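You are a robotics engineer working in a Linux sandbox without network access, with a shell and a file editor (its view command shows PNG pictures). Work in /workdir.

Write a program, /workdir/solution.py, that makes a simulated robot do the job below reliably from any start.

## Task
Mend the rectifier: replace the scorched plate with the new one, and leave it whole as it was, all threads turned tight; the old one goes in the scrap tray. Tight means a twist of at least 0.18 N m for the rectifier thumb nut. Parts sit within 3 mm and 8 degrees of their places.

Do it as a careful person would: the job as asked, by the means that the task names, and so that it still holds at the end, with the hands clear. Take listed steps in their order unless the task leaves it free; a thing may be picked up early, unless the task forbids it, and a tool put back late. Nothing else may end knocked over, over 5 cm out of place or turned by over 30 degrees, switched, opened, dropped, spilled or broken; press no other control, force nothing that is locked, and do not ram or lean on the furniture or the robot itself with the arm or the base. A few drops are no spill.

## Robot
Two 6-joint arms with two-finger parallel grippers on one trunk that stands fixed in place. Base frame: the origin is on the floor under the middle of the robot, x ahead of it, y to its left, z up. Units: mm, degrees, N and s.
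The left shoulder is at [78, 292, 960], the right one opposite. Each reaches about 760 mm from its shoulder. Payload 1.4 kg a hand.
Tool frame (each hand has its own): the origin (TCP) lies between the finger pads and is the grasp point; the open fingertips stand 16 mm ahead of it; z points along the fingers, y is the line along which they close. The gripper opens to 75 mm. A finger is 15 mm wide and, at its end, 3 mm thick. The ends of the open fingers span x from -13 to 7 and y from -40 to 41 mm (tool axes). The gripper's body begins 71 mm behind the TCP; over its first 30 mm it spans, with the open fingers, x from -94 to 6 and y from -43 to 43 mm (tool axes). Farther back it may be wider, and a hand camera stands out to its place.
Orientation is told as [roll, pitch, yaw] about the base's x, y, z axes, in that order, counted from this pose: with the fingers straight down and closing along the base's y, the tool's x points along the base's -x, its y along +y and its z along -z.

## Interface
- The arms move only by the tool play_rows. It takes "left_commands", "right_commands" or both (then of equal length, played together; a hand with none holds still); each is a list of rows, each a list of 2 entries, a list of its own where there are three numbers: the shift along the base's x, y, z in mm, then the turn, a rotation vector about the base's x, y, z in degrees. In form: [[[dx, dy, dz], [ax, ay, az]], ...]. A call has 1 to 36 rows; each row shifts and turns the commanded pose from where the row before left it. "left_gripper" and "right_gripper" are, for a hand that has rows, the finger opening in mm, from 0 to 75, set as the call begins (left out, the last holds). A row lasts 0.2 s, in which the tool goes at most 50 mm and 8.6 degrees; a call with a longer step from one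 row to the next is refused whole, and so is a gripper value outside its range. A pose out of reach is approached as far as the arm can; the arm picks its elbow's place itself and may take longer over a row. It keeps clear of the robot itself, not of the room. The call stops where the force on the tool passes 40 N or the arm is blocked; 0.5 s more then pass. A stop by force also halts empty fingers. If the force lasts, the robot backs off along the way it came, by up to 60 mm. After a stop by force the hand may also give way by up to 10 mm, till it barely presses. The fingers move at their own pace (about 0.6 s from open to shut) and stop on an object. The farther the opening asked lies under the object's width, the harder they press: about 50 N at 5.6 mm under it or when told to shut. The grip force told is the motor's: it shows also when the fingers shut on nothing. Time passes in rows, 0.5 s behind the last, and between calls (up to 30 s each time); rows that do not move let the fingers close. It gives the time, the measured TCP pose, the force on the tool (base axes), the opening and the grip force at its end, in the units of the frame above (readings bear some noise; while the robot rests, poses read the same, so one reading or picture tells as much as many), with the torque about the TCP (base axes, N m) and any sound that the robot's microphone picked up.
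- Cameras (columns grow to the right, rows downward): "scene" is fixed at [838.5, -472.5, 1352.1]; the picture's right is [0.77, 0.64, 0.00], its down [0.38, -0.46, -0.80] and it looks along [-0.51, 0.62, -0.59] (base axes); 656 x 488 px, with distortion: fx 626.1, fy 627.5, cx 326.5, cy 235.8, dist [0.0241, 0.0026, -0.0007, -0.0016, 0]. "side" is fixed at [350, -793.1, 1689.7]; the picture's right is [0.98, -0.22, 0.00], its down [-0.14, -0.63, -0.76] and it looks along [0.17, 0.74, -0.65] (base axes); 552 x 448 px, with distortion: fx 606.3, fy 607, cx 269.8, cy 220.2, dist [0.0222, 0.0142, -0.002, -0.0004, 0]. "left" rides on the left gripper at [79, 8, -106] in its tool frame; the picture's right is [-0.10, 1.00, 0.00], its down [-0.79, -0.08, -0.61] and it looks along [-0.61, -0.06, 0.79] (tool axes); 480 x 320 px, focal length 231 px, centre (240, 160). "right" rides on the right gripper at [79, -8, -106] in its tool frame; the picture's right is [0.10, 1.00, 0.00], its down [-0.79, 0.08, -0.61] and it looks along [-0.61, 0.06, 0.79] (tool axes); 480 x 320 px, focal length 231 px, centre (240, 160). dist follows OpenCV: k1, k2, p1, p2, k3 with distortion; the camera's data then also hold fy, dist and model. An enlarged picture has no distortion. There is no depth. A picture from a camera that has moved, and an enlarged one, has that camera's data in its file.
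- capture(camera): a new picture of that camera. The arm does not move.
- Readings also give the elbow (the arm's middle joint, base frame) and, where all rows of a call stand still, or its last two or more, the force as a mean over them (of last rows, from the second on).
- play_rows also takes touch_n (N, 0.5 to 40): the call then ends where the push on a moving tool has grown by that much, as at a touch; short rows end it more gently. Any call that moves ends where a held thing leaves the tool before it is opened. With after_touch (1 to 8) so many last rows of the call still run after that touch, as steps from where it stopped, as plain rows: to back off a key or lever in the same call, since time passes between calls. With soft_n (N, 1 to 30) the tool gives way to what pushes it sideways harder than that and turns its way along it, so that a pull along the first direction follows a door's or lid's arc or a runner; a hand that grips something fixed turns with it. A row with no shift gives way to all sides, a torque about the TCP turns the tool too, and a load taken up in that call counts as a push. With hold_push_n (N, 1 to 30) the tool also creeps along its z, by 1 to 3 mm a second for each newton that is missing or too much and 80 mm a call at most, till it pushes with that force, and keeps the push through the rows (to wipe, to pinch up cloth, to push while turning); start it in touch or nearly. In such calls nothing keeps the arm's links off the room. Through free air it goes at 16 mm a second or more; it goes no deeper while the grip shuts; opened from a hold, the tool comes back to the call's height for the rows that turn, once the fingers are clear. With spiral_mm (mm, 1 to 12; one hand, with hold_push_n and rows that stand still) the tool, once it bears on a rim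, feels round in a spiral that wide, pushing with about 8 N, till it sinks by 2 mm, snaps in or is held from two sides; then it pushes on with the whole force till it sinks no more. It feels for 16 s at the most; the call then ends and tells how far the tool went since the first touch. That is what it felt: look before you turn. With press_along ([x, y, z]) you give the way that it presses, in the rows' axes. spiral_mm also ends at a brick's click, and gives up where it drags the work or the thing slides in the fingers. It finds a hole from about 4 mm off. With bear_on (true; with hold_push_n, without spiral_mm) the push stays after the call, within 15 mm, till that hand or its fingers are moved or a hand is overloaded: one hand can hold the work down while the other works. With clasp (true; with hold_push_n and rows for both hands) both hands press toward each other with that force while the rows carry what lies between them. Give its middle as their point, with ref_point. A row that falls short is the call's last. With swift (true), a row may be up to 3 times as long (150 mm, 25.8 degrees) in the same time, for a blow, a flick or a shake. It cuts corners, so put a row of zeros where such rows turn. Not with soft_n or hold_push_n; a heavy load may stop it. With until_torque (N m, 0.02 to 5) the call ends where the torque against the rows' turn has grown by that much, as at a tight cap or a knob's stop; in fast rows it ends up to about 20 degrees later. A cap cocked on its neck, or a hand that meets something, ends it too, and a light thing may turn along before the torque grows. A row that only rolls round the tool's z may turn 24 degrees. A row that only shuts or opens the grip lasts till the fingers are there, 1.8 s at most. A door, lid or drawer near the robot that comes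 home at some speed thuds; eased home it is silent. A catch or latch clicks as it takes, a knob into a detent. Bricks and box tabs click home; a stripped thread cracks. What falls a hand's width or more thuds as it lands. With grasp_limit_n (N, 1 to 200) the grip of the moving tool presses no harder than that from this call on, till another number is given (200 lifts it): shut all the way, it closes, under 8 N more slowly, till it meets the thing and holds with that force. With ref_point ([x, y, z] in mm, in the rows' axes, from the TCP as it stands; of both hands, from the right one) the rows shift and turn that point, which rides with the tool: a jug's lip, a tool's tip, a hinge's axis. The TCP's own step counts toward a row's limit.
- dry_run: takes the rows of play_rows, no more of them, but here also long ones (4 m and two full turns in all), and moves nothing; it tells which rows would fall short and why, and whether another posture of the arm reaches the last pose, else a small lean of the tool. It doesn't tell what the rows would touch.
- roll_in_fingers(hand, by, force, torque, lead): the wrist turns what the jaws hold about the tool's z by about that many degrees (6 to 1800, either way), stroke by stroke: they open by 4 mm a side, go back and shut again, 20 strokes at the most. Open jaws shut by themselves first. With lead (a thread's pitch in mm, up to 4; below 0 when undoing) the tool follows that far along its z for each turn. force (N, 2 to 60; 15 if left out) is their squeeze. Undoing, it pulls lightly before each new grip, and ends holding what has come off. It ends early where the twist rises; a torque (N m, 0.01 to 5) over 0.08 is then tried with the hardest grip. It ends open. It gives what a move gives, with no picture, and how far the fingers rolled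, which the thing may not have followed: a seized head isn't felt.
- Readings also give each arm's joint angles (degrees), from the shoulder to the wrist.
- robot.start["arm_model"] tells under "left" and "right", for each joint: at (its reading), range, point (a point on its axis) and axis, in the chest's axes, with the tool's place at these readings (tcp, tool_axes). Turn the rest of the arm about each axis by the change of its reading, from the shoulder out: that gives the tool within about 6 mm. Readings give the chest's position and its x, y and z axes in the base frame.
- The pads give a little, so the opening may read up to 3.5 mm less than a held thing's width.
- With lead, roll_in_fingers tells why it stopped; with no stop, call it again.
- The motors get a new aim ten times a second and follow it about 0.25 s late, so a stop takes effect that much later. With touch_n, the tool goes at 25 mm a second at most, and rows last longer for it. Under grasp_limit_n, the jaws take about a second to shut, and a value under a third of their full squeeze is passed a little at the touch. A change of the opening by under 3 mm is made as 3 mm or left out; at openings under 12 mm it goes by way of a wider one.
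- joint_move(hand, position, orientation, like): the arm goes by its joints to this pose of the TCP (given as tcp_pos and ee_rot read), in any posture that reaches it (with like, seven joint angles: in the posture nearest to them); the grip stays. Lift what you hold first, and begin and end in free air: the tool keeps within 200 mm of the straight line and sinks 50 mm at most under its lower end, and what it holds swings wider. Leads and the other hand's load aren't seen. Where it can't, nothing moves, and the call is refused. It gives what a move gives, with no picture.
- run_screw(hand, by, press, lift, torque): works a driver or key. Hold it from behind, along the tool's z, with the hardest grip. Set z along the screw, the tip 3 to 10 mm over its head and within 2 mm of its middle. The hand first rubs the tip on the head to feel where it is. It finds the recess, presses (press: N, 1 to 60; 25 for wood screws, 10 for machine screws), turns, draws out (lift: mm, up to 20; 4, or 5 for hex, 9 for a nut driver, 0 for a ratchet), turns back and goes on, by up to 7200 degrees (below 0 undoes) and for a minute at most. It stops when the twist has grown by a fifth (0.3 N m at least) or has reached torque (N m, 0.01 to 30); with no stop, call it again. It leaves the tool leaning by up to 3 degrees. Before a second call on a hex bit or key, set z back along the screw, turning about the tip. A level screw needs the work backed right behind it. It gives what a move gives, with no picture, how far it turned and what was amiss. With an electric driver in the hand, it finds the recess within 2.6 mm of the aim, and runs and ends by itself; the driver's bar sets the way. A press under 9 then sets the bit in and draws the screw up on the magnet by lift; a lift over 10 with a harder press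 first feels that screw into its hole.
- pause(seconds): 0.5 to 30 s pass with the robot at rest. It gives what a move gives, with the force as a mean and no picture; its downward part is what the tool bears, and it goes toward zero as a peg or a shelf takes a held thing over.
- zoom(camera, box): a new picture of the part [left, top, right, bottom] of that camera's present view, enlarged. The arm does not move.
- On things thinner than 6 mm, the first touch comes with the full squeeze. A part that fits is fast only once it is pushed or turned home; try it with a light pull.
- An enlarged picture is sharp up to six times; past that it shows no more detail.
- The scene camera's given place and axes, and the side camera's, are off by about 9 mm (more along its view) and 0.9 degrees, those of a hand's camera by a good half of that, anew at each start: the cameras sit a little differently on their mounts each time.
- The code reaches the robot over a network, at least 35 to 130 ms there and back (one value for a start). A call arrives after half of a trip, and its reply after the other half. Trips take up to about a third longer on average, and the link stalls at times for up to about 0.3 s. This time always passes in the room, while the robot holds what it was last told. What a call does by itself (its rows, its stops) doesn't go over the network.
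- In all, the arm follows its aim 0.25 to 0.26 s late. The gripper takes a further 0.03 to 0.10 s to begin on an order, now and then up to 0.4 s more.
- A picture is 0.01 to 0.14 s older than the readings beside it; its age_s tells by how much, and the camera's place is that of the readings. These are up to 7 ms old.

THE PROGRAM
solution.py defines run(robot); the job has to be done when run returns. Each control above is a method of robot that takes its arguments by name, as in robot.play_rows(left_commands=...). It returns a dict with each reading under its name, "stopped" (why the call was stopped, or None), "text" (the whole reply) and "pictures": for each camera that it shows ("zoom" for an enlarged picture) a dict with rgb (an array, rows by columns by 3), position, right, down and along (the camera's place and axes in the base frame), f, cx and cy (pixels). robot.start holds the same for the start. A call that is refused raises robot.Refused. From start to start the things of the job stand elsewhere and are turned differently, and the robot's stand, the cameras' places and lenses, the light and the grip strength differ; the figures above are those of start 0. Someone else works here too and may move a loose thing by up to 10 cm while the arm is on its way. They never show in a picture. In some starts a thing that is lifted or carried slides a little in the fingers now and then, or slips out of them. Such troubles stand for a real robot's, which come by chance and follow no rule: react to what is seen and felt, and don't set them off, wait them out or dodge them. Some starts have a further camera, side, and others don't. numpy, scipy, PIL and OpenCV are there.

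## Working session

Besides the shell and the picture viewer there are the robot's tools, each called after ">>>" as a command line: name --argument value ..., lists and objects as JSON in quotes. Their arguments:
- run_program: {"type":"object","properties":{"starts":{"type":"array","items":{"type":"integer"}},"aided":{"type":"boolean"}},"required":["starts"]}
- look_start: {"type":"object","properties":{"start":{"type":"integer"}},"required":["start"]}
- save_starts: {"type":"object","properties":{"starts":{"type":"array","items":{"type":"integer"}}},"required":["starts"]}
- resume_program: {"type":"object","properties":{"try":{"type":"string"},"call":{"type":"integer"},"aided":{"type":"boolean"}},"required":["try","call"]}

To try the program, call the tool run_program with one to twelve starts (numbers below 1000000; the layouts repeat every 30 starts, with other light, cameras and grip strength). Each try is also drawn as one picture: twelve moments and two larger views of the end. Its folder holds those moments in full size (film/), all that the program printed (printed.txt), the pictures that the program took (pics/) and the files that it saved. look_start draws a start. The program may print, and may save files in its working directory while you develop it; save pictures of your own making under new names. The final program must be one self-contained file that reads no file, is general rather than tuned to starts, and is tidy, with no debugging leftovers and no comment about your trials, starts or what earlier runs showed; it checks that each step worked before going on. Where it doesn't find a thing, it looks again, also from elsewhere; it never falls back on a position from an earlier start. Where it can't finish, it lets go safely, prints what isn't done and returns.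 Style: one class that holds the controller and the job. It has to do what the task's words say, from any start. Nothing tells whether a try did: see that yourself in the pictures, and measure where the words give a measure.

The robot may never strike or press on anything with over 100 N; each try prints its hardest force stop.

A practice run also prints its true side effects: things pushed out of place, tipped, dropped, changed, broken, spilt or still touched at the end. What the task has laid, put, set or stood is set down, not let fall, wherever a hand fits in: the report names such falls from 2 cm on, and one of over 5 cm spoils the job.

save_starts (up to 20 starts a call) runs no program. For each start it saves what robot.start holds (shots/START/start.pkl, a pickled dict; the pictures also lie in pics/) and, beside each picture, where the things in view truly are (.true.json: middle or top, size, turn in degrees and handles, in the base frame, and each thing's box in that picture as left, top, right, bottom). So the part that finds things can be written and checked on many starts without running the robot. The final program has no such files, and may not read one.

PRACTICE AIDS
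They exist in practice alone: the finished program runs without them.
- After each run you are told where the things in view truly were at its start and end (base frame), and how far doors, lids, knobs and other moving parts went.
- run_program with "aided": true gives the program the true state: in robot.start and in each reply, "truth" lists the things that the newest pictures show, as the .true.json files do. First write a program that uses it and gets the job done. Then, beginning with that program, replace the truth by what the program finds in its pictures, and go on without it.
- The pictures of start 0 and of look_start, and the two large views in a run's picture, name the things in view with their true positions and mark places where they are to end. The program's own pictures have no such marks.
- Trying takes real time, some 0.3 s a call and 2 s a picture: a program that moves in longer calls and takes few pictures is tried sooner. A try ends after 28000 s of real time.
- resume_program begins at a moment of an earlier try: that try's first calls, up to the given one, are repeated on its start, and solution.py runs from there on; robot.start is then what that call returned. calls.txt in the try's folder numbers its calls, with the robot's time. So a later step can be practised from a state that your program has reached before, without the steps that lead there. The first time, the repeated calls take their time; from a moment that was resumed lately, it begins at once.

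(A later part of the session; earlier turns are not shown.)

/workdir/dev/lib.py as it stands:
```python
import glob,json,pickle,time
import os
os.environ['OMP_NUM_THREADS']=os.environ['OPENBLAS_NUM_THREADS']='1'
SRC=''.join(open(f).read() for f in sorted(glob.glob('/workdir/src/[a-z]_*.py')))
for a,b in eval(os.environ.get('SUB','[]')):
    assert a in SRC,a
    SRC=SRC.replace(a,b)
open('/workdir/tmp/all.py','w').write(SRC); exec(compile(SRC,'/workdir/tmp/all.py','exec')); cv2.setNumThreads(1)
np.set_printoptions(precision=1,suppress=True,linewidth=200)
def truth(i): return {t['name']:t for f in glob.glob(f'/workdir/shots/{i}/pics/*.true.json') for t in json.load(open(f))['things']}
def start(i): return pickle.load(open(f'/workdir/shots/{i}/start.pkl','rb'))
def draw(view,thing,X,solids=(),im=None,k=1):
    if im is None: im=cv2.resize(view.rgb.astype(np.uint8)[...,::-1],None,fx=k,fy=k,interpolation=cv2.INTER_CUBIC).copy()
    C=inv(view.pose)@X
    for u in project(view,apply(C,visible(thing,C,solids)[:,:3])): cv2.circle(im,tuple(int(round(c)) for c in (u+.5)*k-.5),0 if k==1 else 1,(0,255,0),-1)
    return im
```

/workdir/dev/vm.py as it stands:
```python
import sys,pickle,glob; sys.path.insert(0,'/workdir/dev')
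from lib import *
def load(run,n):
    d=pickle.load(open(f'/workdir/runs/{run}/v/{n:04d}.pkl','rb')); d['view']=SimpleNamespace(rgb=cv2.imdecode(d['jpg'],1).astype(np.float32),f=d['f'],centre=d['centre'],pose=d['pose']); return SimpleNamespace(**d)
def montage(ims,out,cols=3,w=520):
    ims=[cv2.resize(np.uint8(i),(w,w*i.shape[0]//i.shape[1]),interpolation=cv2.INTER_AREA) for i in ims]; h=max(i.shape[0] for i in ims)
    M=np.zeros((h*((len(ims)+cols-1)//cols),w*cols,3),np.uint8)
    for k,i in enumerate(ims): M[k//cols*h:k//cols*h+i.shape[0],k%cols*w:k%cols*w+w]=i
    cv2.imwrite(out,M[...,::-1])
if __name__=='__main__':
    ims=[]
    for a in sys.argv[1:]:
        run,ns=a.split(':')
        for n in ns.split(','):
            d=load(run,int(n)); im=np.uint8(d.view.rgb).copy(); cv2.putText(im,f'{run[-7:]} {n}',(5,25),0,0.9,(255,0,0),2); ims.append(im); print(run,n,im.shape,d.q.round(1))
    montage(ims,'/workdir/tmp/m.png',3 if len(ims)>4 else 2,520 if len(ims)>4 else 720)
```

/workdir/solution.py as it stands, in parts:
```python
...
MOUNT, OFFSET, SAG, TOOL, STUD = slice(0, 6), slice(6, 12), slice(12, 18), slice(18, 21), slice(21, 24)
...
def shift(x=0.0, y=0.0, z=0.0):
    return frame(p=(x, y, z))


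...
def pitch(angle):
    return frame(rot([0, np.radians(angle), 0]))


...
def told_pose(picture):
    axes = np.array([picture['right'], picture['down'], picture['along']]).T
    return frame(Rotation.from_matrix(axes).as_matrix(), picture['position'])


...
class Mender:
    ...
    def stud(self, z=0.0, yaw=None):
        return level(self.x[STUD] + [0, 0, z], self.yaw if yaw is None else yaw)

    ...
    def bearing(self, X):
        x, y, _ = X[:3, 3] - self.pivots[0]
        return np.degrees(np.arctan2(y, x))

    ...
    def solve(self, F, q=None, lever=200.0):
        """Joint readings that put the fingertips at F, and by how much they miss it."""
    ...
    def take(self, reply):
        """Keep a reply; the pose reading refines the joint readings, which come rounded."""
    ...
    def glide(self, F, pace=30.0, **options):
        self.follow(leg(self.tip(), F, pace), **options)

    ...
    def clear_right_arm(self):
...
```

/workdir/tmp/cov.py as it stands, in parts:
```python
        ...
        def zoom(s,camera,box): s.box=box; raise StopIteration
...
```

```bash
cd /workdir; grep -n -v 'stroke\|comes_off\|bench \|see_on_stud' runs/035_start193/printed.txt | cut -c1-190 | tail -62; python tmp/err.py 035_start193 035_start163 | head -24
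```

```text
341:    reply = self.robot.zoom(camera='left', box=[int(u) for u in np.r_[middle - size, middle + size]])
342:  File "solution.py", line 1350, in call
343:    if s.clock>CAP: raise KeyError('cap')
344:                    ^^^^^^^^^^^^^^^^^^^^^
345:KeyError: 'cap'
346:Traceback (most recent call last):
347:  File "solution.py", line 759, in over_stack
348:    return self.sight_stack()
349:           ~~~~~~~~~~~~~~~~^^
350:  File "solution.py", line 1406, in sight_stack
351:    x=m.x[STUD].copy(); v=_ss(m,*a,**k); P('stack',m.x[STUD],'d',m.x[STUD]-x,'fix',m.fix[:3,3],f'yaw {m.yaw:.1f}',m.top_plate().tint,LAST[0]); return v
352:                          ~~~^^^^^^^^^^
353:  File "solution.py", line 698, in sight_stack
354:    raise RuntimeError('the stack is not where it was')
355:RuntimeError: the stack is not where it was
356:
357:During handling of the above exception, another exception occurred:
358:
359:Traceback (most recent call last):
360:  File "solution.py", line 1444, in run
361:    m.mend()
362:    ~~~~~~^^
363:  File "solution.py", line 1323, in mend
364:    steps[0]()
365:    ~~~~~~~~^^
366:  File "solution.py", line 1381, in g
367:    try: out=f(m,*a,**k)
368:             ~^^^^^^^^^^
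369:  File "solution.py", line 1289, in put_together
370:    self.bring(part, self.put_on)
371:    ~~~~~~~~~~^^^^^^^^^^^^^^^^^^^
372:  File "solution.py", line 1381, in g
373:    try: out=f(m,*a,**k)
374:             ~^^^^^^^^^^
375:  File "solution.py", line 1104, in bring
376:    deliver(part)
377:    ~~~~~~~^^^^^^
378:  File "solution.py", line 1381, in g
379:    try: out=f(m,*a,**k)
380:             ~^^^^^^^^^^
381:  File "solution.py", line 1029, in put_on
382:    self.over_stack(turn(part.approach) @ inv(self.held), STUD_TIP + 13)
383:    ~~~~~~~~~~~~~~~^^^^^^^^^^^^^^^^^^^^^^^^^^^^^^^^^^^^^^^^^^^^^^^^^^^^^
384:  File "solution.py", line 761, in over_stack
385:    self.find_stack()
386:    ~~~~~~~~~~~~~~~^^
387:  File "solution.py", line 1381, in g
388:    try: out=f(m,*a,**k)
389:             ~^^^^^^^^^^
390:  File "solution.py", line 739, in find_stack
391:    found = self.locate_top_plate(self.picture(guess, 90), guess, 80)
392:                                  ~~~~~~~~~~~~^^^^^^^^^^^
393:  File "solution.py", line 1430, in picture
394:    v=_pic(m,X,half); os.makedirs('v',exist_ok=True)
395:  File "solution.py", line 640, in picture
396:    reply = self.robot.zoom(camera='left', box=[int(u) for u in np.r_[middle - size, middle + size]])
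397:  File "solution.py", line 1350, in call
398:    if s.clock>CAP: raise KeyError('cap')
399:                    ^^^^^^^^^^^^^^^^^^^^^
400:KeyError: 'cap'
401: 226  491.6 END
402:
035_start193 [477.0, 209.0, 867.0] [[-146.  -86.   25.  -86.    4. -116.]
 [ 171.  116.  173.   86.  176.  116.]]
0004 q 0.4
0005 [ 13.    8.6 100.8  50.9  89.8   0.4] dpos [-2.7 -0.6 18.7] drot [-0.3 -6.1 -1.3] dq [ 0.7 -6.2  3.8 -3.7  0.8 -1. ]
0007 [ 14.9  30.1  80.4  60.9 102.5  41.5] dpos [-6.6 -2.6 13.9] drot [-1.2 -5.8 -1.5] dq [ 0.8 -7.5  8.2 -6.8  0.2 -0.8]
0009 [  7.6  31.9  77.8  63.7  74.8 -45.2] dpos [ 3.5 -0.5 13.5] drot [ 0.2 -6.5 -1.6] dq [ 0.4 -5.7  5.8 -6.2  0.8 -1.3]
0011 [  9.4  29.4  83.1  55.6  81.9 -19.8] dpos [ 0.7  1.3 14.6] drot [ 0.  -6.5 -1.4] dq [ 0.3 -6.4  6.6 -6.4  0.8 -1.4]
0024 [ 10.4  30.9  81.7  55.   82.7 -18.3] dpos [ 0.   0.3 14.7] drot [-0.2 -6.4 -1.6] dq [ 0.3 -6.4  6.8 -6.5  0.6 -1.4]
0026 [ 13.   34.9  75.8  61.5 103.6  46.2] dpos [-7.  -1.7 13.3] drot [-1.  -5.9 -1.4] dq [ 0.6 -7.9  9.5 -7.8  0.2 -0.9]
0028 [  9.3  35.1  75.9  61.4  75.2 -42.8] dpos [ 2.9 -0.3 13.5] drot [ 0.  -6.6 -1.5] dq [ 0.4 -6.   6.6 -6.7  0.9 -1.3]
035_start163 [477.0, 209.0, 867.0] [[-146.  -86.   25.  -86.    4. -116.]
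 [ 171.  116.  173.   86.  176.  116.]]
0004 [10.6 10.5 98.3 51.3 89.9 -0.3] dpos [-1.3  0.6 11. ] drot [-0.6 -5.7 -1.2] dq [ 0.1 -5.6  5.1 -5.2 -0.  -1.2]
0005 [10.6 10.5 98.3 51.3 89.9 -0.3] dpos [-1.6  0.5 10.2] drot [-0.6 -6.1 -1.1] dq [ 0.1 -5.9  5.7 -5.9  0.1 -1.1]
0007 [ 15.4  30.2  78.1  63.2 102.8  41.4] dpos [-5.5 -3.   5.5] drot [-1.6 -5.7 -1.1] dq [ 0.6 -7.   9.5 -8.5 -0.1 -0.5]
0009 [  7.8  31.1  76.7  65.3  75.2 -45.5] dpos [ 2.9 -1.4  5.2] drot [-0.1 -6.3 -1.2] dq [ 0.5 -5.5  7.4 -7.9  0.6 -0.9]
0011 [  9.7  28.9  81.9  57.1  82.2 -20.4] dpos [0.9 0.7 6.1] drot [-0.6 -6.2 -1.1] dq [ 0.1 -5.8  7.7 -7.9  0.2 -1.1]
0024 [ 10.6  30.5  82.   54.9  82.7 -19.5] dpos [-0.2 -1.   6.3] drot [-0.7 -6.1 -1.3] dq [ 0.3 -5.9  7.9 -8.   0.2 -1.1]
0026 [ 13.2  35.3  75.3  61.9 104.1  45.1] dpos [-5.9 -2.   5.1] drot [-1.4 -5.8 -1.1] dq [ 0.4 -7.4 10.7 -9.4 -0.2 -0.6]
0028 [  9.6  34.6  76.3  61.3  75.6 -43.7] dpos [ 2.2 -1.8  4.9] drot [-0.3 -6.2 -1.1] dq [ 0.5 -5.6  7.9 -8.3  0.6 -0.8]
0047 [ 10.2  33.4  78.3  57.8  78.9 -31.6] dpos [ 1.3 -0.9  5.6] drot [-0.6 -6.2 -1.2] dq [ 0.3 -5.8  8.1 -8.3  0.4 -1. ]
0049 [  9.2  38.4  70.4  69.5  71.4 -64.7] dpos [ 3.4 -3.2  3.6] drot [-0.3 -6.3 -1.2] dq [ 0.6 -5.7  8.3 -8.8  0.7 -0.6]
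0057 [  9.2  39.1  74.6  64.7  71.3 -64.7] dpos [ 3.2 -3.   3.7] drot [-0.4 -6.3 -1.1] dq [ 0.6 -5.5  8.1 -8.7  0.6 -0.6]
0068 [  9.1  39.4  73.4  65.5  71.2 -64.9] dpos [ 3.1 -3.   3.6] drot [-0.4 -6.3 -1. ] dq [ 0.6 -5.6  8.3 -8.9  0.6 -0.5]
```

```bash
cd /workdir; tail -42 runs/035_start193/plays.txt
```

```text
158 1 [ 16.6  26.4 129.2  13.6  80.4 -24.4] [-0.29 -0.16 -0.17  1.03 -0.13 -0.09] [-2.8 -0.   0.8] 70.9 [0.0, -0.2, -0.4]
159 5 [ 16.6  22.2 127.8  18.5  80.5 -24.5] [-0.   -0.13 -0.36 -0.07  0.08 -0.08] [3.  1.9 2. ] 70.9 [0.1, 0.7, 0.3]
161 16 [ 10.2  34.2  76.9  58.5  78.5 -30.8] [-0.03  0.54 -0.74  0.31 -0.01  0.04] [ 1.3  1.1 -0.6] 70.9 [0.3, 0.4, 0.3]
163 7 [  9.9  36.7  84.1  48.9  78.5 -30.8] [-0.02  0.56 -0.81  0.39  0.01  0.15] [ 1.4  1.  -0.6] 70.9 [0.1, -0.1, 0.0]
165 5 [  9.9  37.7  85.6  46.4  78.5 -30.8] [-0.16  0.47 -0.94  0.68 -0.05  0.06] [0.7 1.7 0.5] 70.9 [0.5, 0.9, 0.2]
166 1 [  9.9  37.6  85.7  46.5  78.2 -30.8] [-0.09  0.41 -0.84  0.75 -0.3   0.07] [0.8 0.1 0.5] 48.8 [1.9, -0.1, 0.1]
167 14 [ 10.   34.6  77.   58.2  78.3 -30.8] [-0.11  0.75 -0.63  0.33 -0.28 -0.07] [ 0.7  0.4 -2.7] 48.8 [0.6, -0.9, -0.5]
168 20 [  9.9  20.9 139.5  10.7  78.2 -31. ] [-0.13  0.27 -0.07  1.3  -0.33 -0.19] [-5.  -3.7 -1.7] 48.8 [0.1, 1.8, 0.9]
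169 1 [  9.9  20.9 139.5   9.7  78.2 -31. ] [-0.12  0.23 -0.04  0.34 -0.32 -0.21] [-1.5 -1.4 -1.1] 71.8 [-0.7, 0.2, -0.1]
170 5 [  9.7  15.9 138.   15.5  78.2 -31. ] [-0.18 -0.26 -0.45 -0.05 -0.02  0.  ] [3.4 3.3 2.7] 71.8 [-0.3, -0.3, 0.5]
172 17 [11.1 32.2 80.6 53.4 88.4 -1.7] [-0.18  0.19  0.21 -0.48 -0.31 -0.73] [ 0.2  1.3 -2.1] 37.8 [-1.9, 0.2, -1.3]
174 7 [11.2 35.1 88.2 43.1 88.4 -1.9] [ 0.03  0.3  -0.61  0.53  0.07  0.11] [0.6 0.2 0.3] 37.8 [0.1, -0.4, -0.1]
176 5 [11.2 36.1 90.  40.1 88.4 -1.9] [-0.19  0.3  -0.59  0.36  0.04 -0.03] [0.3 2.1 0.4] 37.8 [-1.8, -0.1, -0.3]
177 1 [11.3 36.  90.1 40.  88.2 -1.8] [-0.06  0.27 -0.55  0.23 -0.16  0.04] [1.4 0.9 0.4] 14.0 [-0.6, -0.3, 1.1]
178 15 [11.2 32.7 80.1 53.7 88.2 -1.9] [-0.15  0.82 -0.53  0.06 -0.22 -0.11] [ 0.9  1.3 -3.6] 14.0 [0.7, 0.4, 0.3]
179 18 [ 23.9  50.7  83.6  33.2  82.9 -16.9] [-0.22  0.52 -0.79  0.56  0.03  0.45] [ 0.1  1.7 -1.1] 14.0 [-0.6, 0.6, 0.5]
180 1 [ 23.9  50.7  83.7  33.2  82.9 -17. ] [-0.22  0.49 -0.72  0.54  0.02  0.35] [-0.1  1.7 -1.1] 38.0 [1.1, -1.0, 0.7]
181 5 [ 23.8  48.8  82.1  36.5  82.8 -16.9] [-0.16  0.6  -0.62 -0.16 -0.07  0.08] [ 2.1  1.9 -1.9] 38.0 [0.3, -0.2, -0.5]
183 16 [ 10.1  34.   77.3  58.3  78.9 -30.4] [-0.07  0.87 -0.9   0.27  0.38  0.45] [ 0.9  2.4 -2.3] 72.0 [-0.2, -0.6, 0.2]
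185 8 [ 10.   37.7  86.2  45.5  78.5 -30.8] [ 0.01  0.42 -0.71  0.27 -0.03  0.11] [ 1.8  0.9 -0. ] 72.0 [-1.0, -0.2, 0.1]
187 5 [ 10.   39.3  87.2  43.1  78.5 -30.8] [ 0.05  0.6  -0.94  0.49 -0.03  0.14] [ 2.   0.7 -0.4] 72.0 [-1.0, 0.8, -0.1]
188 8 [ 10.   38.8  88.1  42.3  78.5 -30.8] [ 0.05  0.15 -0.   -0.28 -0.06  0.16] [ 1.  -0.1 -0.9] 72.0 [-2.0, 0.0, 0.7]
189 1 [ 10.   38.8  88.1  42.3  78.5 -30.8] [ 0.05  0.14 -0.01 -0.29 -0.03  0.16] [ 1.1 -0.  -0.8] 48.9 [-1.3, 0.4, -0.4]
190 16 [ 10.2  34.6  77.5  57.6  78.5 -30.8] [ 0.08  0.49 -0.26  0.11 -0.09 -0.03] [ 0.7 -0.6 -2.4] 48.9 [-0.1, 0.9, -0.5]
191 16 [21.6 58.6 56.  43.5 89.5  1.2] [-0.05  0.45 -1.24  0.95 -0.29 -0.57] [1.  0.5 1.4] 48.9 [2.0, -0.7, 0.1]
194 10 [21.4 74.  38.7 45.1 90.1  1.1] [-0.02  1.15 -1.95  1.69 -0.01  0.  ] [-1.7 -0.5 -2.8] 48.9 [0.9, -0.2, 0.0]
195 1 [21.4 73.5 39.8 44.3 90.1  1.1] [-0.03  0.62 -0.86  0.9  -0.01  0.  ] [-1.8 -0.5 -2.5] 57.9 [1.8, -0.9, -0.2]
196 9 [21.4 56.7 57.9 41.6 90.   1.5] [-0.19 -1.44  0.6  -0.91  0.19 -0.26] [ 3.4  4.3 11.7] 57.9 [-4.3, 1.0, -0.2]
199 12 [ 10.1  34.1  76.1  59.3  78.7 -30.2] [ 0.07  0.55 -0.64  0.35  0.09  0.48] [ 1.  -0.1 -1.2] 71.9 [1.9, 0.2, 0.3]
201 4 [ 10.   34.2  76.   59.4  78.7 -30.7] [ 0.02  0.58 -0.75  0.43  0.08 -0.03] [ 0.9  0.7 -0.9] 71.9 [-0.7, 0.3, -1.1]
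204 9 [27.4 37.7 69.3 59.8 95.  16.1] [-0.29  0.37 -0.5   0.08 -0.2  -0.84] [ 0.6  2.8 -0.5] 71.9 [-1.2, 0.7, -0.1]
206 13 [21.3 74.9 25.5 67.  90.   1.8] [ 0.04  2.43 -3.76  2.71  0.4   0.4 ] [-3.3 -0.8 -5.9] 71.9 [4.1, -2.0, -0.1]
209 22 [ -4.3  21.2 125.3  30.5  72.2 -48.2] [ 0.81 -0.82  1.78  2.8  -2.15 -1.38] [ -6.9 -24.1  -2.3] 71.2 [-5.5, -1.7, 1.2]
212 10 [ -8.   20.6 127.   25.3  75.1 -43. ] [ 0.31  0.72 -0.12  0.24 -0.24 -0.28] [ 0.4 -3.3 -3.4] 71.9 [1.2, -0.7, 0.1]
214 10 [ -9.   20.  127.6  28.3  73.2 -53.7] [ 0.22  0.42  0.16 -0.02  0.43  0.69] [-1.7 -2.5 -2.8] 71.9 [-0.7, -0.3, 0.2]
216 5 [ -9.2  22.7 128.7  24.4  72.9 -54.2] [ 0.18  0.27  0.31 -0.    0.14  0.25] [-1.6 -3.2 -2.4] 71.9 [0.4, 0.3, -0.7]
217 8 [ -9.2  22.8 128.5  24.4  72.9 -54.4] [ 0.09  0.35  0.09 -0.03  0.15  0.06] [-1.1 -1.5 -2.1] 71.9 [-0.2, -0.3, -0.2]
218 8 [ -9.3  22.6 128.4  24.4  72.9 -54.4] [ 0.02  0.14 -0.   -0.03  0.14  0.06] [-0.5 -0.1 -0.7] 71.9 [0.0, -0.5, -0.4]
219 5 [ -9.2  23.5 128.8  23.2  72.9 -54.4] [ 0.12  0.15  0.1  -0.08  0.15  0.06] [-0.4 -0.9 -1.1] 71.9 [0.2, -0.9, 0.3]
220 1 [ -9.3  23.5 128.8  23.2  72.9 -54.4] [ 0.02  0.14  0.09 -0.09  0.12  0.06] [-0.7 -0.5 -1. ] 48.9 [-0.4, -1.3, 0.0]
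221 18 [  9.6  33.3  78.3  57.6  78.7 -31.5] [-0.17 -0.12  0.28 -0.38  0.19 -0.54] [-0.8  2.3 -0.3] 48.9 [-2.0, 0.9, -1.9]
225 12 [  6.   -3.3 113.3  55.6  89.9   1.3] [ 0.29 -0.55 -0.31  0.18  0.31 -0.07] [1.  0.2 4.1] 48.9 [-1.0, -0.9, 0.7]
```

```bash
cd /workdir; grep -E '^ *(19[0-9]|2[0-2][0-9]) ' runs/035_start193/printed.txt | cut -c1-200; python dev/vm.py 035_start193:197,198,200,202,203,207,208,210,222
```

```text
 190  428.7       < lift_off  -> None tip S[ -2.2  -0.6 146.5]y-0 gap 48.9 F [-0.1, 0.9, -0.5] T 0.0
 190  428.7     scrap scorched plate
 190  428.7       < pose_in_tray  -> S[164.8 -20.3  11.1]y22 
 192  433.4       bench scrap tray 40 True S[178.  -10.6   0.5]y13 -> S[174.  -12.8   0.5]y13 q=0.63
 193  433.4       load [-0.9 -0.2  1.9] [-0.5  0.9  0.3] q=0.70
 193  433.4       < pose_in_tray  -> S[171.4 -13.6   9.8]y22 
 195  438.4       < release 58 -> None tip S[169.6 -14.1   7.2]y22 gap 57.9 F [1.8, -0.9, -0.2] T 0.03
 197  440.9       bench scorched plate 30 False S[172.6 -13.2   4. ]y22 -> S[135.8 -17.2   9.5]y103 q=0.28
 198  440.9       bench scorched plate 60 False S[172.6 -13.2   4. ]y22 -> S[186.8  57.6  -4.5]y13 q=0.42
 198  440.9     XX scrap scorched plate RuntimeError('the scorched plate does not show in the tray') tip S[145.3 -25.4  74.3]y23 gap 57.9 F [-4.3, 1.0, -0.2] T -0.03
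 198  440.9   XX bring scorched plate scrap RuntimeError('the scorched plate does not show in the tray') tip S[145.3 -25.4  74.3]y23 gap 57.9 F [-4.3, 1.0, -0.2] T -0.03
 198  440.9 XX scrap_old_plate  RuntimeError('the scorched plate does not show in the tray') tip S[145.3 -25.4  74.3]y23 gap 57.9 F [-4.3, 1.0, -0.2] T -0.03
 198  440.9 recover 
 198  440.9   let_go 
 202  448.4   stack [505.6 210.7 734.5] d [-0.2  0.9 -0.2] fix [ 0.1 -0.5 -0.9] yaw -43.9 (-1, 0, 1) q=0.93
 203  448.4   find scorched plate
 205  453.6     bench scorched plate 100 True S[230.1  -7.3   0. ]y33 -> S[158.9 -21.2  12.1]y112 q=0.80
 205  453.6     look_closely scorched plate 0.6
 207  459.0       < restate_aim  -> None tip S[145.9 -25.3  56.8]y23 gap 71.9 F [2.4, -1.0, -0.2] T 0.03
 208  459.0       bench scorched plate 30 True S[162.6 -18.5   7.2]y22 -> S[162.3 -17.9  -8.3]y23 q=0.79
 208  459.0     < look_closely  -> True 
 208  459.0 scrap_old_plate 
 208  459.0 put_together 
 208  459.0   bring new plate put_on
 208  459.0     pick_up new plate
 208  459.0       < way_to_grip new plate -> (S[-150.4   -0.8   17. ]y-1,G[-4.   0.   1.8]y0p0,72) 
 210  465.2       < restate_aim  -> None tip S[-165.5  -21.2   38.8]y-2 gap 71.4 F [-6.4, -0.5, 1.2] T -0.16
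 211  465.2       bench new plate 20 True S[-150.4   -0.8   17. ]y-1 -> S[-171.6    3.1   15.6]y6 q=0.92
 211  465.2       < way_to_grip new plate -> (S[-171.8    3.1   15.8]y6,G[-4.   0.   1.8]y0p0,72) 
 213  468.4       bench new plate 20 True S[-171.8    3.1   15.8]y6 -> S[-178.4   -1.6   15. ]y86 q=0.93
 213  468.4       < way_to_grip new plate -> (S[-179.    -1.6   15.6]y-4,G[-4.   0.   1.8]y0p0,72) 
 215  471.3       bench new plate 20 True S[-179.    -1.6   15.6]y-4 -> S[-179.    -1.    15.5]y-4 q=0.92
 218  477.9       < settle S[-183.3   -0.7   22.6]y-4 (1.6,2.0,2.0) -> None tip S[-183.8   -0.8   21.9]y-4 gap 71.9 F [0.0, -0.5, -0.4] T 0.0
 220  480.5       < grasp new plate S[-179.4   -1.    15.8]y-4 G[-4.   0.   1.8]y0p0 -> None tip S[-184.    -1.2   16.6]y-4 gap 48.9 F [-0.4, -1.3, 0.0] T 0.0
 220  480.5     put_on new plate
 223  484.9       find_stack 
 226  491.6       XX find_stack  KeyError('cap') tip S[-146.5  -59.9  204.1]y38 gap 48.9 F [-1.0, -0.9, 0.7] T 0.01
 226  491.6     XX put_on new plate KeyError('cap') tip S[-146.5  -59.9  204.1]y38 gap 48.9 F [-1.0, -0.9, 0.7] T 0.01
 226  491.6   XX bring new plate put_on KeyError('cap') tip S[-146.5  -59.9  204.1]y38 gap 48.9 F [-1.0, -0.9, 0.7] T 0.01
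 226  491.6 XX put_together  KeyError('cap') tip S[-146.5  -59.9  204.1]y38 gap 48.9 F [-1.0, -0.9, 0.7] T 0.01
 226  491.6 END
035_start193 197 (320, 480, 3) [21.4 56.7 57.9 41.6 90.   1.5]
035_start193 198 (320, 480, 3) [21.4 56.7 57.9 41.6 90.   1.5]
035_start193 200 (320, 480, 3) [ 10.1  34.1  76.1  59.3  78.7 -30.2]
035_start193 202 (320, 480, 3) [ 10.   34.2  76.   59.4  78.7 -30.7]
035_start193 203 (320, 480, 3) [ 10.   34.2  76.   59.4  78.7 -30.7]Traceback (most recent call last):
  File "/workdir/dev/vm.py", line 15, in <module>
    d=load(run,int(n)); im=np.uint8(d.view.rgb).copy(); cv2.putText(im,f'{run[-7:]} {n}',(5,25),0,0.9,(255,0,0),2); ims.append(im); print(run,n,im.shape,d.q.round(1))
  File "/workdir/dev/vm.py", line 4, in load
    d=pickle.load(open(f'/workdir/runs/{run}/v/{n:04d}.pkl','rb')); d['view']=SimpleNamespace(rgb=cv2.imdecode(d['jpg'],1).astype(np.float32),f=d['f'],centre=d['centre'],pose=d['pose']); return SimpleNamespace(**d)
                  ~~~~^^^^^^^^^^^^^^^^^^^^^^^^^^^^^^^^^^^^^^^^^^^
FileNotFoundError: [Errno 2] No such file or directory: '/workdir/runs/035_start193/v/0207.pkl'
```

```bash
cd /workdir; cat mk.sh; cat > dev/probe_err.py <<'E'
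def run(robot):
    m=Mender(robot); m.clear_right_arm(); m.x[:]=0; m.limits[2,0]=10
    c=[t for t in robot.start['truth'] if t['name']=='rectifier thumb nut'][0]['centre']
    m.x[STUD]=[c[0],c[1],740]; out=[]; yaw=m.bearing(m.stud())
    def shot(tag):
        r=robot.zoom(camera='left',box=[60,0,420,240]); p=r['pictures']['zoom']
        out.append(dict(tag=tag,q=m.q.copy(),aim=m.aim.copy(),reply={k:v for k,v in m.reply.items() if k not in('pictures','truth')},png=cv2.imencode('.png',p['rgb'])[1],f=p['f'],cx=p['cx'],cy=p['cy'],pose=told_pose(p),stud=c))
        print(tag,m.reply['clock'],m.q.round(1),(m.q-m.aim).round(1),m.reply['left_contact_force'])
    def wait(t): m.take(robot.pause(seconds=t))
    def go(back,z,lean,dy=0):
        F=m.stud(z,yaw+dy)@shift(-back)@pitch(20-lean)
        try: m.glide(F)
        except RuntimeError as e: print('!!',e)
    def to_elbow(e,z=190):
        for lean in np.arange(40,-30,-0.5):
            if m.solve(m.stud(z,yaw)@shift(-10)@pitch(20-lean))[0][2]<e: break
        go(10,z,lean)
    go(80,200,20); shot('start'); wait(5); shot('start+5')
    for e in (75,62,52,44,38,33,28,24):
        to_elbow(e); shot(f'e{e}'); wait(2); shot(f'e{e}+2'); wait(6); shot(f'e{e}+8')
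    go(60,200,25); shot('back')
    for t in (0.5,1,2,4,8,16): wait(t); shot(f'back+{t}')
    pickle.dump(out,open('probe.pkl','wb'))
import pickle
E
cat src/[a-z]_*.py dev/probe_err.py > solution.py; python -c "import ast;ast.parse(open('solution.py').read())"
```

```text
#!/bin/bash
# mk.sh [extra python line]
cd /workdir; cat src/[a-z]_*.py dev/h.py > solution.py; [ -n "$1" ] && echo -e "$1" >> solution.py; python -m py_compile solution.py && echo built
```

>>> run_program --starts '[22,12]' --aided true

```text
start 22: the program ran to its end; ended at 143 s after 67 calls; force stops 0; side effects: none; picture: runs/036_start22/film.png
truly, at the start (base frame, mm): black lug middle [538.0, 199.0, 776.0], turned -45.0 degrees; rectifier plate middle [548.0, 209.0, 784.0], turned -45.0 degrees; plate spacer middle [548.0, 209.0, 792.0], turned -45.0 degrees; rectifier plate middle [548.0, 209.0, 800.0], turned -45.0 degrees; plate spacer middle [548.0, 209.0, 808.0], turned -45.0 degrees; new plate middle [438.0, 311.0, 760.0], turned -45.0 degrees; plate spacer middle [548.0, 209.0, 824.0], turned -45.0 degrees; rectifier plate middle [548.0, 209.0, 832.0], turned -45.0 degrees; red lug middle [538.0, 199.0, 840.0], turned -45.0 degrees; stack insulator middle [548.0, 209.0, 848.0], turned -45.0 degrees; pressure ring middle [548.0, 209.0, 856.0], turned -45.0 degrees; rectifier thumb nut middle [548.0, 209.0, 867.0], turned -45.0 degrees; scorched plate middle [548.0, 209.0, 816.0], turned -45.0 degrees; scrap top [611.0, 75.0, 744.0], turned -70.0 degrees; plate rest middle [438.0, 311.0, 751.0], turned -45.0 degrees; vacuum tube middle [477.0, 456.0, 785.0], turned -45.0 degrees
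truly, at the end (base frame, mm): black lug middle [538.0, 199.0, 776.0], turned -45.0 degrees; rectifier plate middle [548.0, 209.0, 784.0], turned -45.0 degrees; plate spacer middle [548.0, 209.0, 792.0], turned -45.0 degrees; rectifier plate middle [548.0, 209.0, 800.0], turned -45.0 degrees; plate spacer middle [548.0, 209.0, 808.0], turned -45.0 degrees; new plate middle [438.0, 311.0, 760.0], turned -45.0 degrees; plate spacer middle [548.0, 209.0, 824.0], turned -45.0 degrees; rectifier plate middle [548.0, 209.0, 832.0], turned -45.0 degrees; red lug middle [538.0, 199.0, 840.0], turned -45.0 degrees; stack insulator middle [548.0, 209.0, 848.0], turned -45.0 degrees; pressure ring middle [548.0, 209.0, 856.0], turned -45.0 degrees; rectifier thumb nut middle [548.0, 209.0, 867.0], turned -45.0 degrees; scorched plate middle [548.0, 209.0, 816.0], turned -45.0 degrees; scrap top [611.0, 75.0, 744.0], turned -70.0 degrees; rectifier block middle [548.0, 209.0, 809.0], turned -45.0 degrees; vacuum tube middle [619.0, 315.0, 787.0], turned -45.0 degrees
, 0.0]
e62+8 35.6 [10.5 38.  62.1 56.9 90.1  0.1] [-0.  -0.1  0.4 -0.7  0.1  0.1] [-0.7, -0.6, 0.7]
e52 37.3 [10.6 43.3 52.1 65.8 90.  -0. ] [ 0.  -0.6  0.9 -0.6  0.  -0. ] [-3.3, 0.8, -0.9]
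e52+2 40.1 [10.6 43.3 52.1 65.8 90.  -0. ] [ 0.  -0.6  0.8 -0.5  0.  -0. ] [-2.9, 0.8, -1.3]
e52+8 46.8 [10.6 43.3 52.  65.8 90.   0. ] [ 0.  -0.6  0.7 -0.5  0.   0. ] [-2.8, 0.3, -1.2]
e44 48.6 [10.5 47.9 42.5 72.1 90.  -0. ] [-0.  -0.5 -0.6 -0.4 -0.  -0. ] [-0.2, -0.9, 0.6]
e44+2 51.4 [10.5 47.8 42.6 72.1 90.  -0. ] [-0.1 -0.5 -0.5 -0.4 -0.  -0. ] [0.7, -0.7, 0.6]
e44+8 58.2 [10.5 47.9 42.6 72.1 90.  -0. ] [-0.  -0.5 -0.5 -0.4 -0.  -0. ] [0.0, 0.6, -0.2]
e38 60.0 [10.6 51.5 35.5 76.9 90.  -0.1] [-0.  -0.1 -1.5  0.1 -0.  -0.1] [2.1, -0.1, 0.9]
e38+2 62.9 [10.5 51.6 35.3 77.  90.  -0.1] [-0.  -0.1 -1.7  0.2 -0.  -0.1] [0.6, 1.0, 0.0]
e38+8 69.7 [10.5 51.6 35.4 77.  90.  -0.1] [-0.  -0.  -1.6  0.2 -0.  -0.1] [-0.7, 1.7, 1.2]
e33 71.5 [10.5 55.2 30.  81.1 90.  -0. ] [-0.   0.9 -1.8  0.8  0.  -0. ] [1.8, 0.0, 0.4]
e33+2 74.3 [10.6 54.  33.4 79.8 90.  -0. ] [ 0.  -0.3  1.6 -0.5  0.  -0. ] [-2.2, 0.3, -1.4]
e33+8 81.0 [10.6 54.  33.3 79.8 90.  -0. ] [ 0.  -0.3  1.5 -0.5  0.  -0. ] [-1.1, 0.9, -1.0]
e28 82.9 [10.5 60.9 23.3 86.8 90.  -0. ] [-0.   2.8 -1.3  2.  -0.  -0. ] [3.2, -0.7, -0.3]
e28+2 85.7 [10.6 59.2 23.8 85.3 90.  -0. ] [-0.   1.1 -0.8  0.6  0.  -0. ] [2.9, -0.4, 0.4]
e28+8 92.5 [10.6 59.1 23.9 85.3 90.  -0. ] [-0.   1.  -0.7  0.5  0.  -0. ] [2.5, -0.3, 0.0]
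e24 94.5 [10.5 60.4 20.9 86.6 90.  -0. ] [-0.1  1.2 -1.7  0.6  0.  -0. ] [1.7, -0.5, -0.1]
e24+2 97.3 [10.5 60.2 21.8 86.5 90.  -0. ] [-0.1  1.1 -0.8  0.5 -0.  -0. ] [1.6, 0.6, 0.9]
e24+8 104.1 [10.5 60.2 21.9 86.5 90.  -0. ] [-0.   1.  -0.7  0.5 -0.  -0. ] [1.8, 0.0, 1.0]
!! stopped in row 6 (left hand): the arm was blocked; the commanded pose is now the measured one
back 106.5 [10.4 20.2 86.6 45.8 89.9  0. ] [0. 0. 0. 0. 0. 0.] [-2.1, 0.1, -0.3]
back+0.5 107.8 [10.4 20.  86.8 45.5 89.9  0. ] [ 0.  -0.2  0.2 -0.3 -0.   0. ] [-2.7, 0.0, -1.0]
back+1 109.6 [10.4 20.5 86.9 46.3 89.9  0. ] [-0.   0.2  0.3  0.5  0.  -0. ] [-2.6, 0.4, -0.9]
back+2 112.3 [10.4 20.4 86.5 46.2 89.9  0. ] [ 0.   0.2 -0.1  0.4 -0.   0. ] [-2.5, 0.2, -1.0]
back+4 117.1 [10.4 20.5 86.4 46.2 89.9  0. ] [ 0.   0.3 -0.2  0.4 -0.   0. ] [-2.9, 0.3, -0.7]
back+8 125.8 [10.4 20.6 86.2 46.2 89.9  0. ] [ 0.   0.3 -0.3  0.4 -0.   0. ] [-1.9, 0.0, -0.3]
back+16 142.6 [10.4 20.6 86.  46.3 89.9  0. ] [ 0.   0.4 -0.6  0.5 -0.   0. ] [-1.1, 0.9, -0.2]

start 12: the program ran to its end; ended at 137 s after 67 calls; force stops 0; side effects: none; picture: runs/036_start12/film.png
truly, at the start (base frame, mm): black lug middle [503.0, 22.0, 776.0], turned -45.0 degrees; rectifier plate middle [513.0, 32.0, 784.0], turned -45.0 degrees; plate spacer middle [513.0, 32.0, 792.0], turned -45.0 degrees; rectifier plate middle [513.0, 32.0, 800.0], turned -45.0 degrees; plate spacer middle [513.0, 32.0, 808.0], turned -45.0 degrees; new plate middle [403.0, 135.0, 760.0], turned -45.0 degrees; plate spacer middle [513.0, 32.0, 824.0], turned -45.0 degrees; rectifier plate middle [513.0, 32.0, 832.0], turned -45.0 degrees; red lug middle [503.0, 22.0, 840.0], turned -45.0 degrees; stack insulator middle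 [513.0, 32.0, 848.0], turned -45.0 degrees; pressure ring middle [513.0, 32.0, 856.0], turned -45.0 degrees; rectifier thumb nut middle [513.0, 32.0, 867.0], turned -45.0 degrees; scorched plate middle [513.0, 32.0, 816.0], turned -45.0 degrees; scrap top [569.0, -115.0, 744.0], turned -11.0 degrees; plate rest middle [403.0, 135.0, 751.0], turned -45.0 degrees; vacuum tube middle [442.0, 279.0, 785.0], turned -45.0 degrees
truly, at the end (base frame, mm): black lug middle [503.0, 22.0, 776.0], turned -45.0 degrees; rectifier plate middle [513.0, 32.0, 784.0], turned -45.0 degrees; plate spacer middle [513.0, 32.0, 792.0], turned -45.0 degrees; rectifier plate middle [513.0, 32.0, 800.0], turned -45.0 degrees; plate spacer middle [513.0, 32.0, 808.0], turned -45.0 degrees; new plate middle [403.0, 135.0, 760.0], turned -45.0 degrees; plate spacer middle [513.0, 32.0, 824.0], turned -45.0 degrees; rectifier plate middle [513.0, 32.0, 832.0], turned -45.0 degrees; red lug middle [503.0, 22.0, 840.0], turned -45.0 degrees; stack insulator middle [513.0, 32.0, 848.0], turned -45.0 degrees; pressure ring middle [513.0, 32.0, 856.0], turned -45.0 degrees; rectifier thumb nut middle [513.0, 32.0, 867.0], turned -45.0 degrees; scorched plate middle [513.0, 32.0, 816.0], turned -45.0 degrees; scrap top [569.0, -115.0, 744.0], turned -11.0 degrees; rectifier block middle [513.0, 32.0, 809.0], turned -45.0 degrees; vacuum tube middle [548.0, 173.0, 785.0], turned -45.0 degrees
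27.6 [30.5 39.  61.6 50.4 90.1  0.1] [-0.1 -0.  -0.2 -0.4  0.1  0.1] [-0.2, 0.6, -0.3]
e62+8 34.3 [30.5 39.1 61.5 50.4 90.1  0.1] [-0.1  0.  -0.2 -0.3  0.1  0.1] [-1.1, 0.6, -0.4]
e52 35.9 [30.6 44.5 50.9 59.6 90.   0.1] [-0.  -0.3  0.1 -0.3  0.   0.1] [-2.1, 0.7, -0.9]
e52+2 38.5 [30.6 44.5 50.9 59.6 90.1  0.1] [-0.  -0.3  0.1 -0.3  0.1  0.1] [-1.2, 1.1, -0.9]
e52+8 45.1 [30.6 44.5 50.9 59.6 90.1  0.1] [-0.  -0.3  0.1 -0.3  0.1  0.1] [-0.3, 0.8, 0.1]
e44 46.7 [30.5 48.7 42.3 66.1 90.  -0.1] [-0.1 -0.7  0.1 -0.3  0.  -0.1] [-4.6, 2.2, -0.2]
e44+2 49.4 [30.5 48.7 42.2 66.4 90.  -0.1] [-0.1 -0.7  0.  -0.1  0.  -0.1] [-4.0, 3.3, -1.5]
e44+8 56.0 [30.5 48.7 42.1 66.4 90.  -0.1] [-0.1 -0.7 -0.1 -0.1  0.  -0.1] [-3.3, 1.8, -1.1]
e38 57.7 [30.6 51.1 38.2 69.1 90.  -0.1] [-0.  -0.5  0.3 -0.4  0.  -0.1] [-1.3, 0.8, -1.1]
e38+2 60.4 [30.6 51.1 38.2 69.1 90.1 -0.1] [-0.  -0.5  0.3 -0.4  0.1 -0.1] [-1.4, 1.0, 0.3]
e38+8 67.0 [30.6 51.1 38.2 69.1 90.1 -0.1] [-0.  -0.5  0.3 -0.4  0.1 -0.1] [-0.8, 1.1, -0.2]
e33 68.7 [30.6 53.2 34.  72.  90.1  0.1] [-0.  -1.   1.2 -1.   0.1  0.1] [-2.8, 2.3, -0.6]
e33+2 71.3 [30.6 53.3 33.9 72.1 90.1  0.1] [-0.  -1.   1.1 -0.9  0.1  0.1] [-2.7, 2.9, -2.8]
e33+8 77.9 [30.6 53.3 33.8 72.1 90.1  0.1] [ 0.  -0.9  1.  -0.9  0.1  0.1] [-3.0, 1.5, -1.6]
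e28 79.6 [30.6 57.8 27.7 76.9 90.1 -0. ] [ 0.  -0.1  2.  -0.6  0.1 -0. ] [2.5, -1.0, -0.2]
e28+2 82.2 [30.6 57.8 28.3 76.5 90.1 -0. ] [ 0.  -0.1  2.6 -1.   0.1 -0. ] [2.3, -0.8, 1.3]
e28+8 88.8 [30.6 57.7 28.3 76.5 90.1 -0. ] [ 0.  -0.2  2.7 -1.   0.1 -0. ] [3.3, -2.0, 0.2]
e24 90.6 [30.6 59.7 19.9 80.3 90.  -0. ] [-0.  -1.3  0.5 -0.9  0.  -0. ] [-3.2, 0.3, -0.3]
e24+2 93.2 [30.6 59.8 19.8 80.6 90.  -0. ] [ 0.  -1.3  0.4 -0.5 -0.  -0. ] [0.3, 0.2, -0.4]
e24+8 99.8 [30.6 59.8 20.4 80.7 90.   0. ] [-0.  -1.2  1.1 -0.4  0.   0. ] [0.2, -0.5, 0.8]
back 101.5 [30.5 29.8 73.1 52.8 90.  -0. ] [-0.1 -0.  -0.1  0.8 -0.  -0. ] [-0.1, 0.9, -0.2]
back+0.5 102.6 [30.5 29.9 73.  52.8 90.  -0. ] [-0.1  0.  -0.1  0.8 -0.  -0. ] [-0.1, 0.8, -0.5]
back+1 104.2 [30.5 29.9 73.  52.8 90.  -0. ] [-0.1  0.  -0.2  0.8 -0.  -0. ] [-1.2, 1.3, -0.1]
back+2 106.9 [30.5 29.9 73.  52.8 90.  -0. ] [-0.1  0.  -0.2  0.8 -0.  -0. ] [-0.8, 0.8, 0.3]
back+4 111.5 [30.5 29.9 73.  52.8 90.  -0. ] [-0.1  0.  -0.2  0.8 -0.  -0. ] [-1.6, 0.4, -0.4]
back+8 120.1 [30.5 29.9 72.9 52.8 90.  -0. ] [-0.1  0.1 -0.3  0.8 -0.  -0. ] [0.0, -0.4, 0.0]
back+16 136.7 [30.5 29.9 72.9 52.7 90.  -0. ] [-0.1  0.  -0.3  0.7 -0.  -0. ] [-0.4, 0.3, -0.6]
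```

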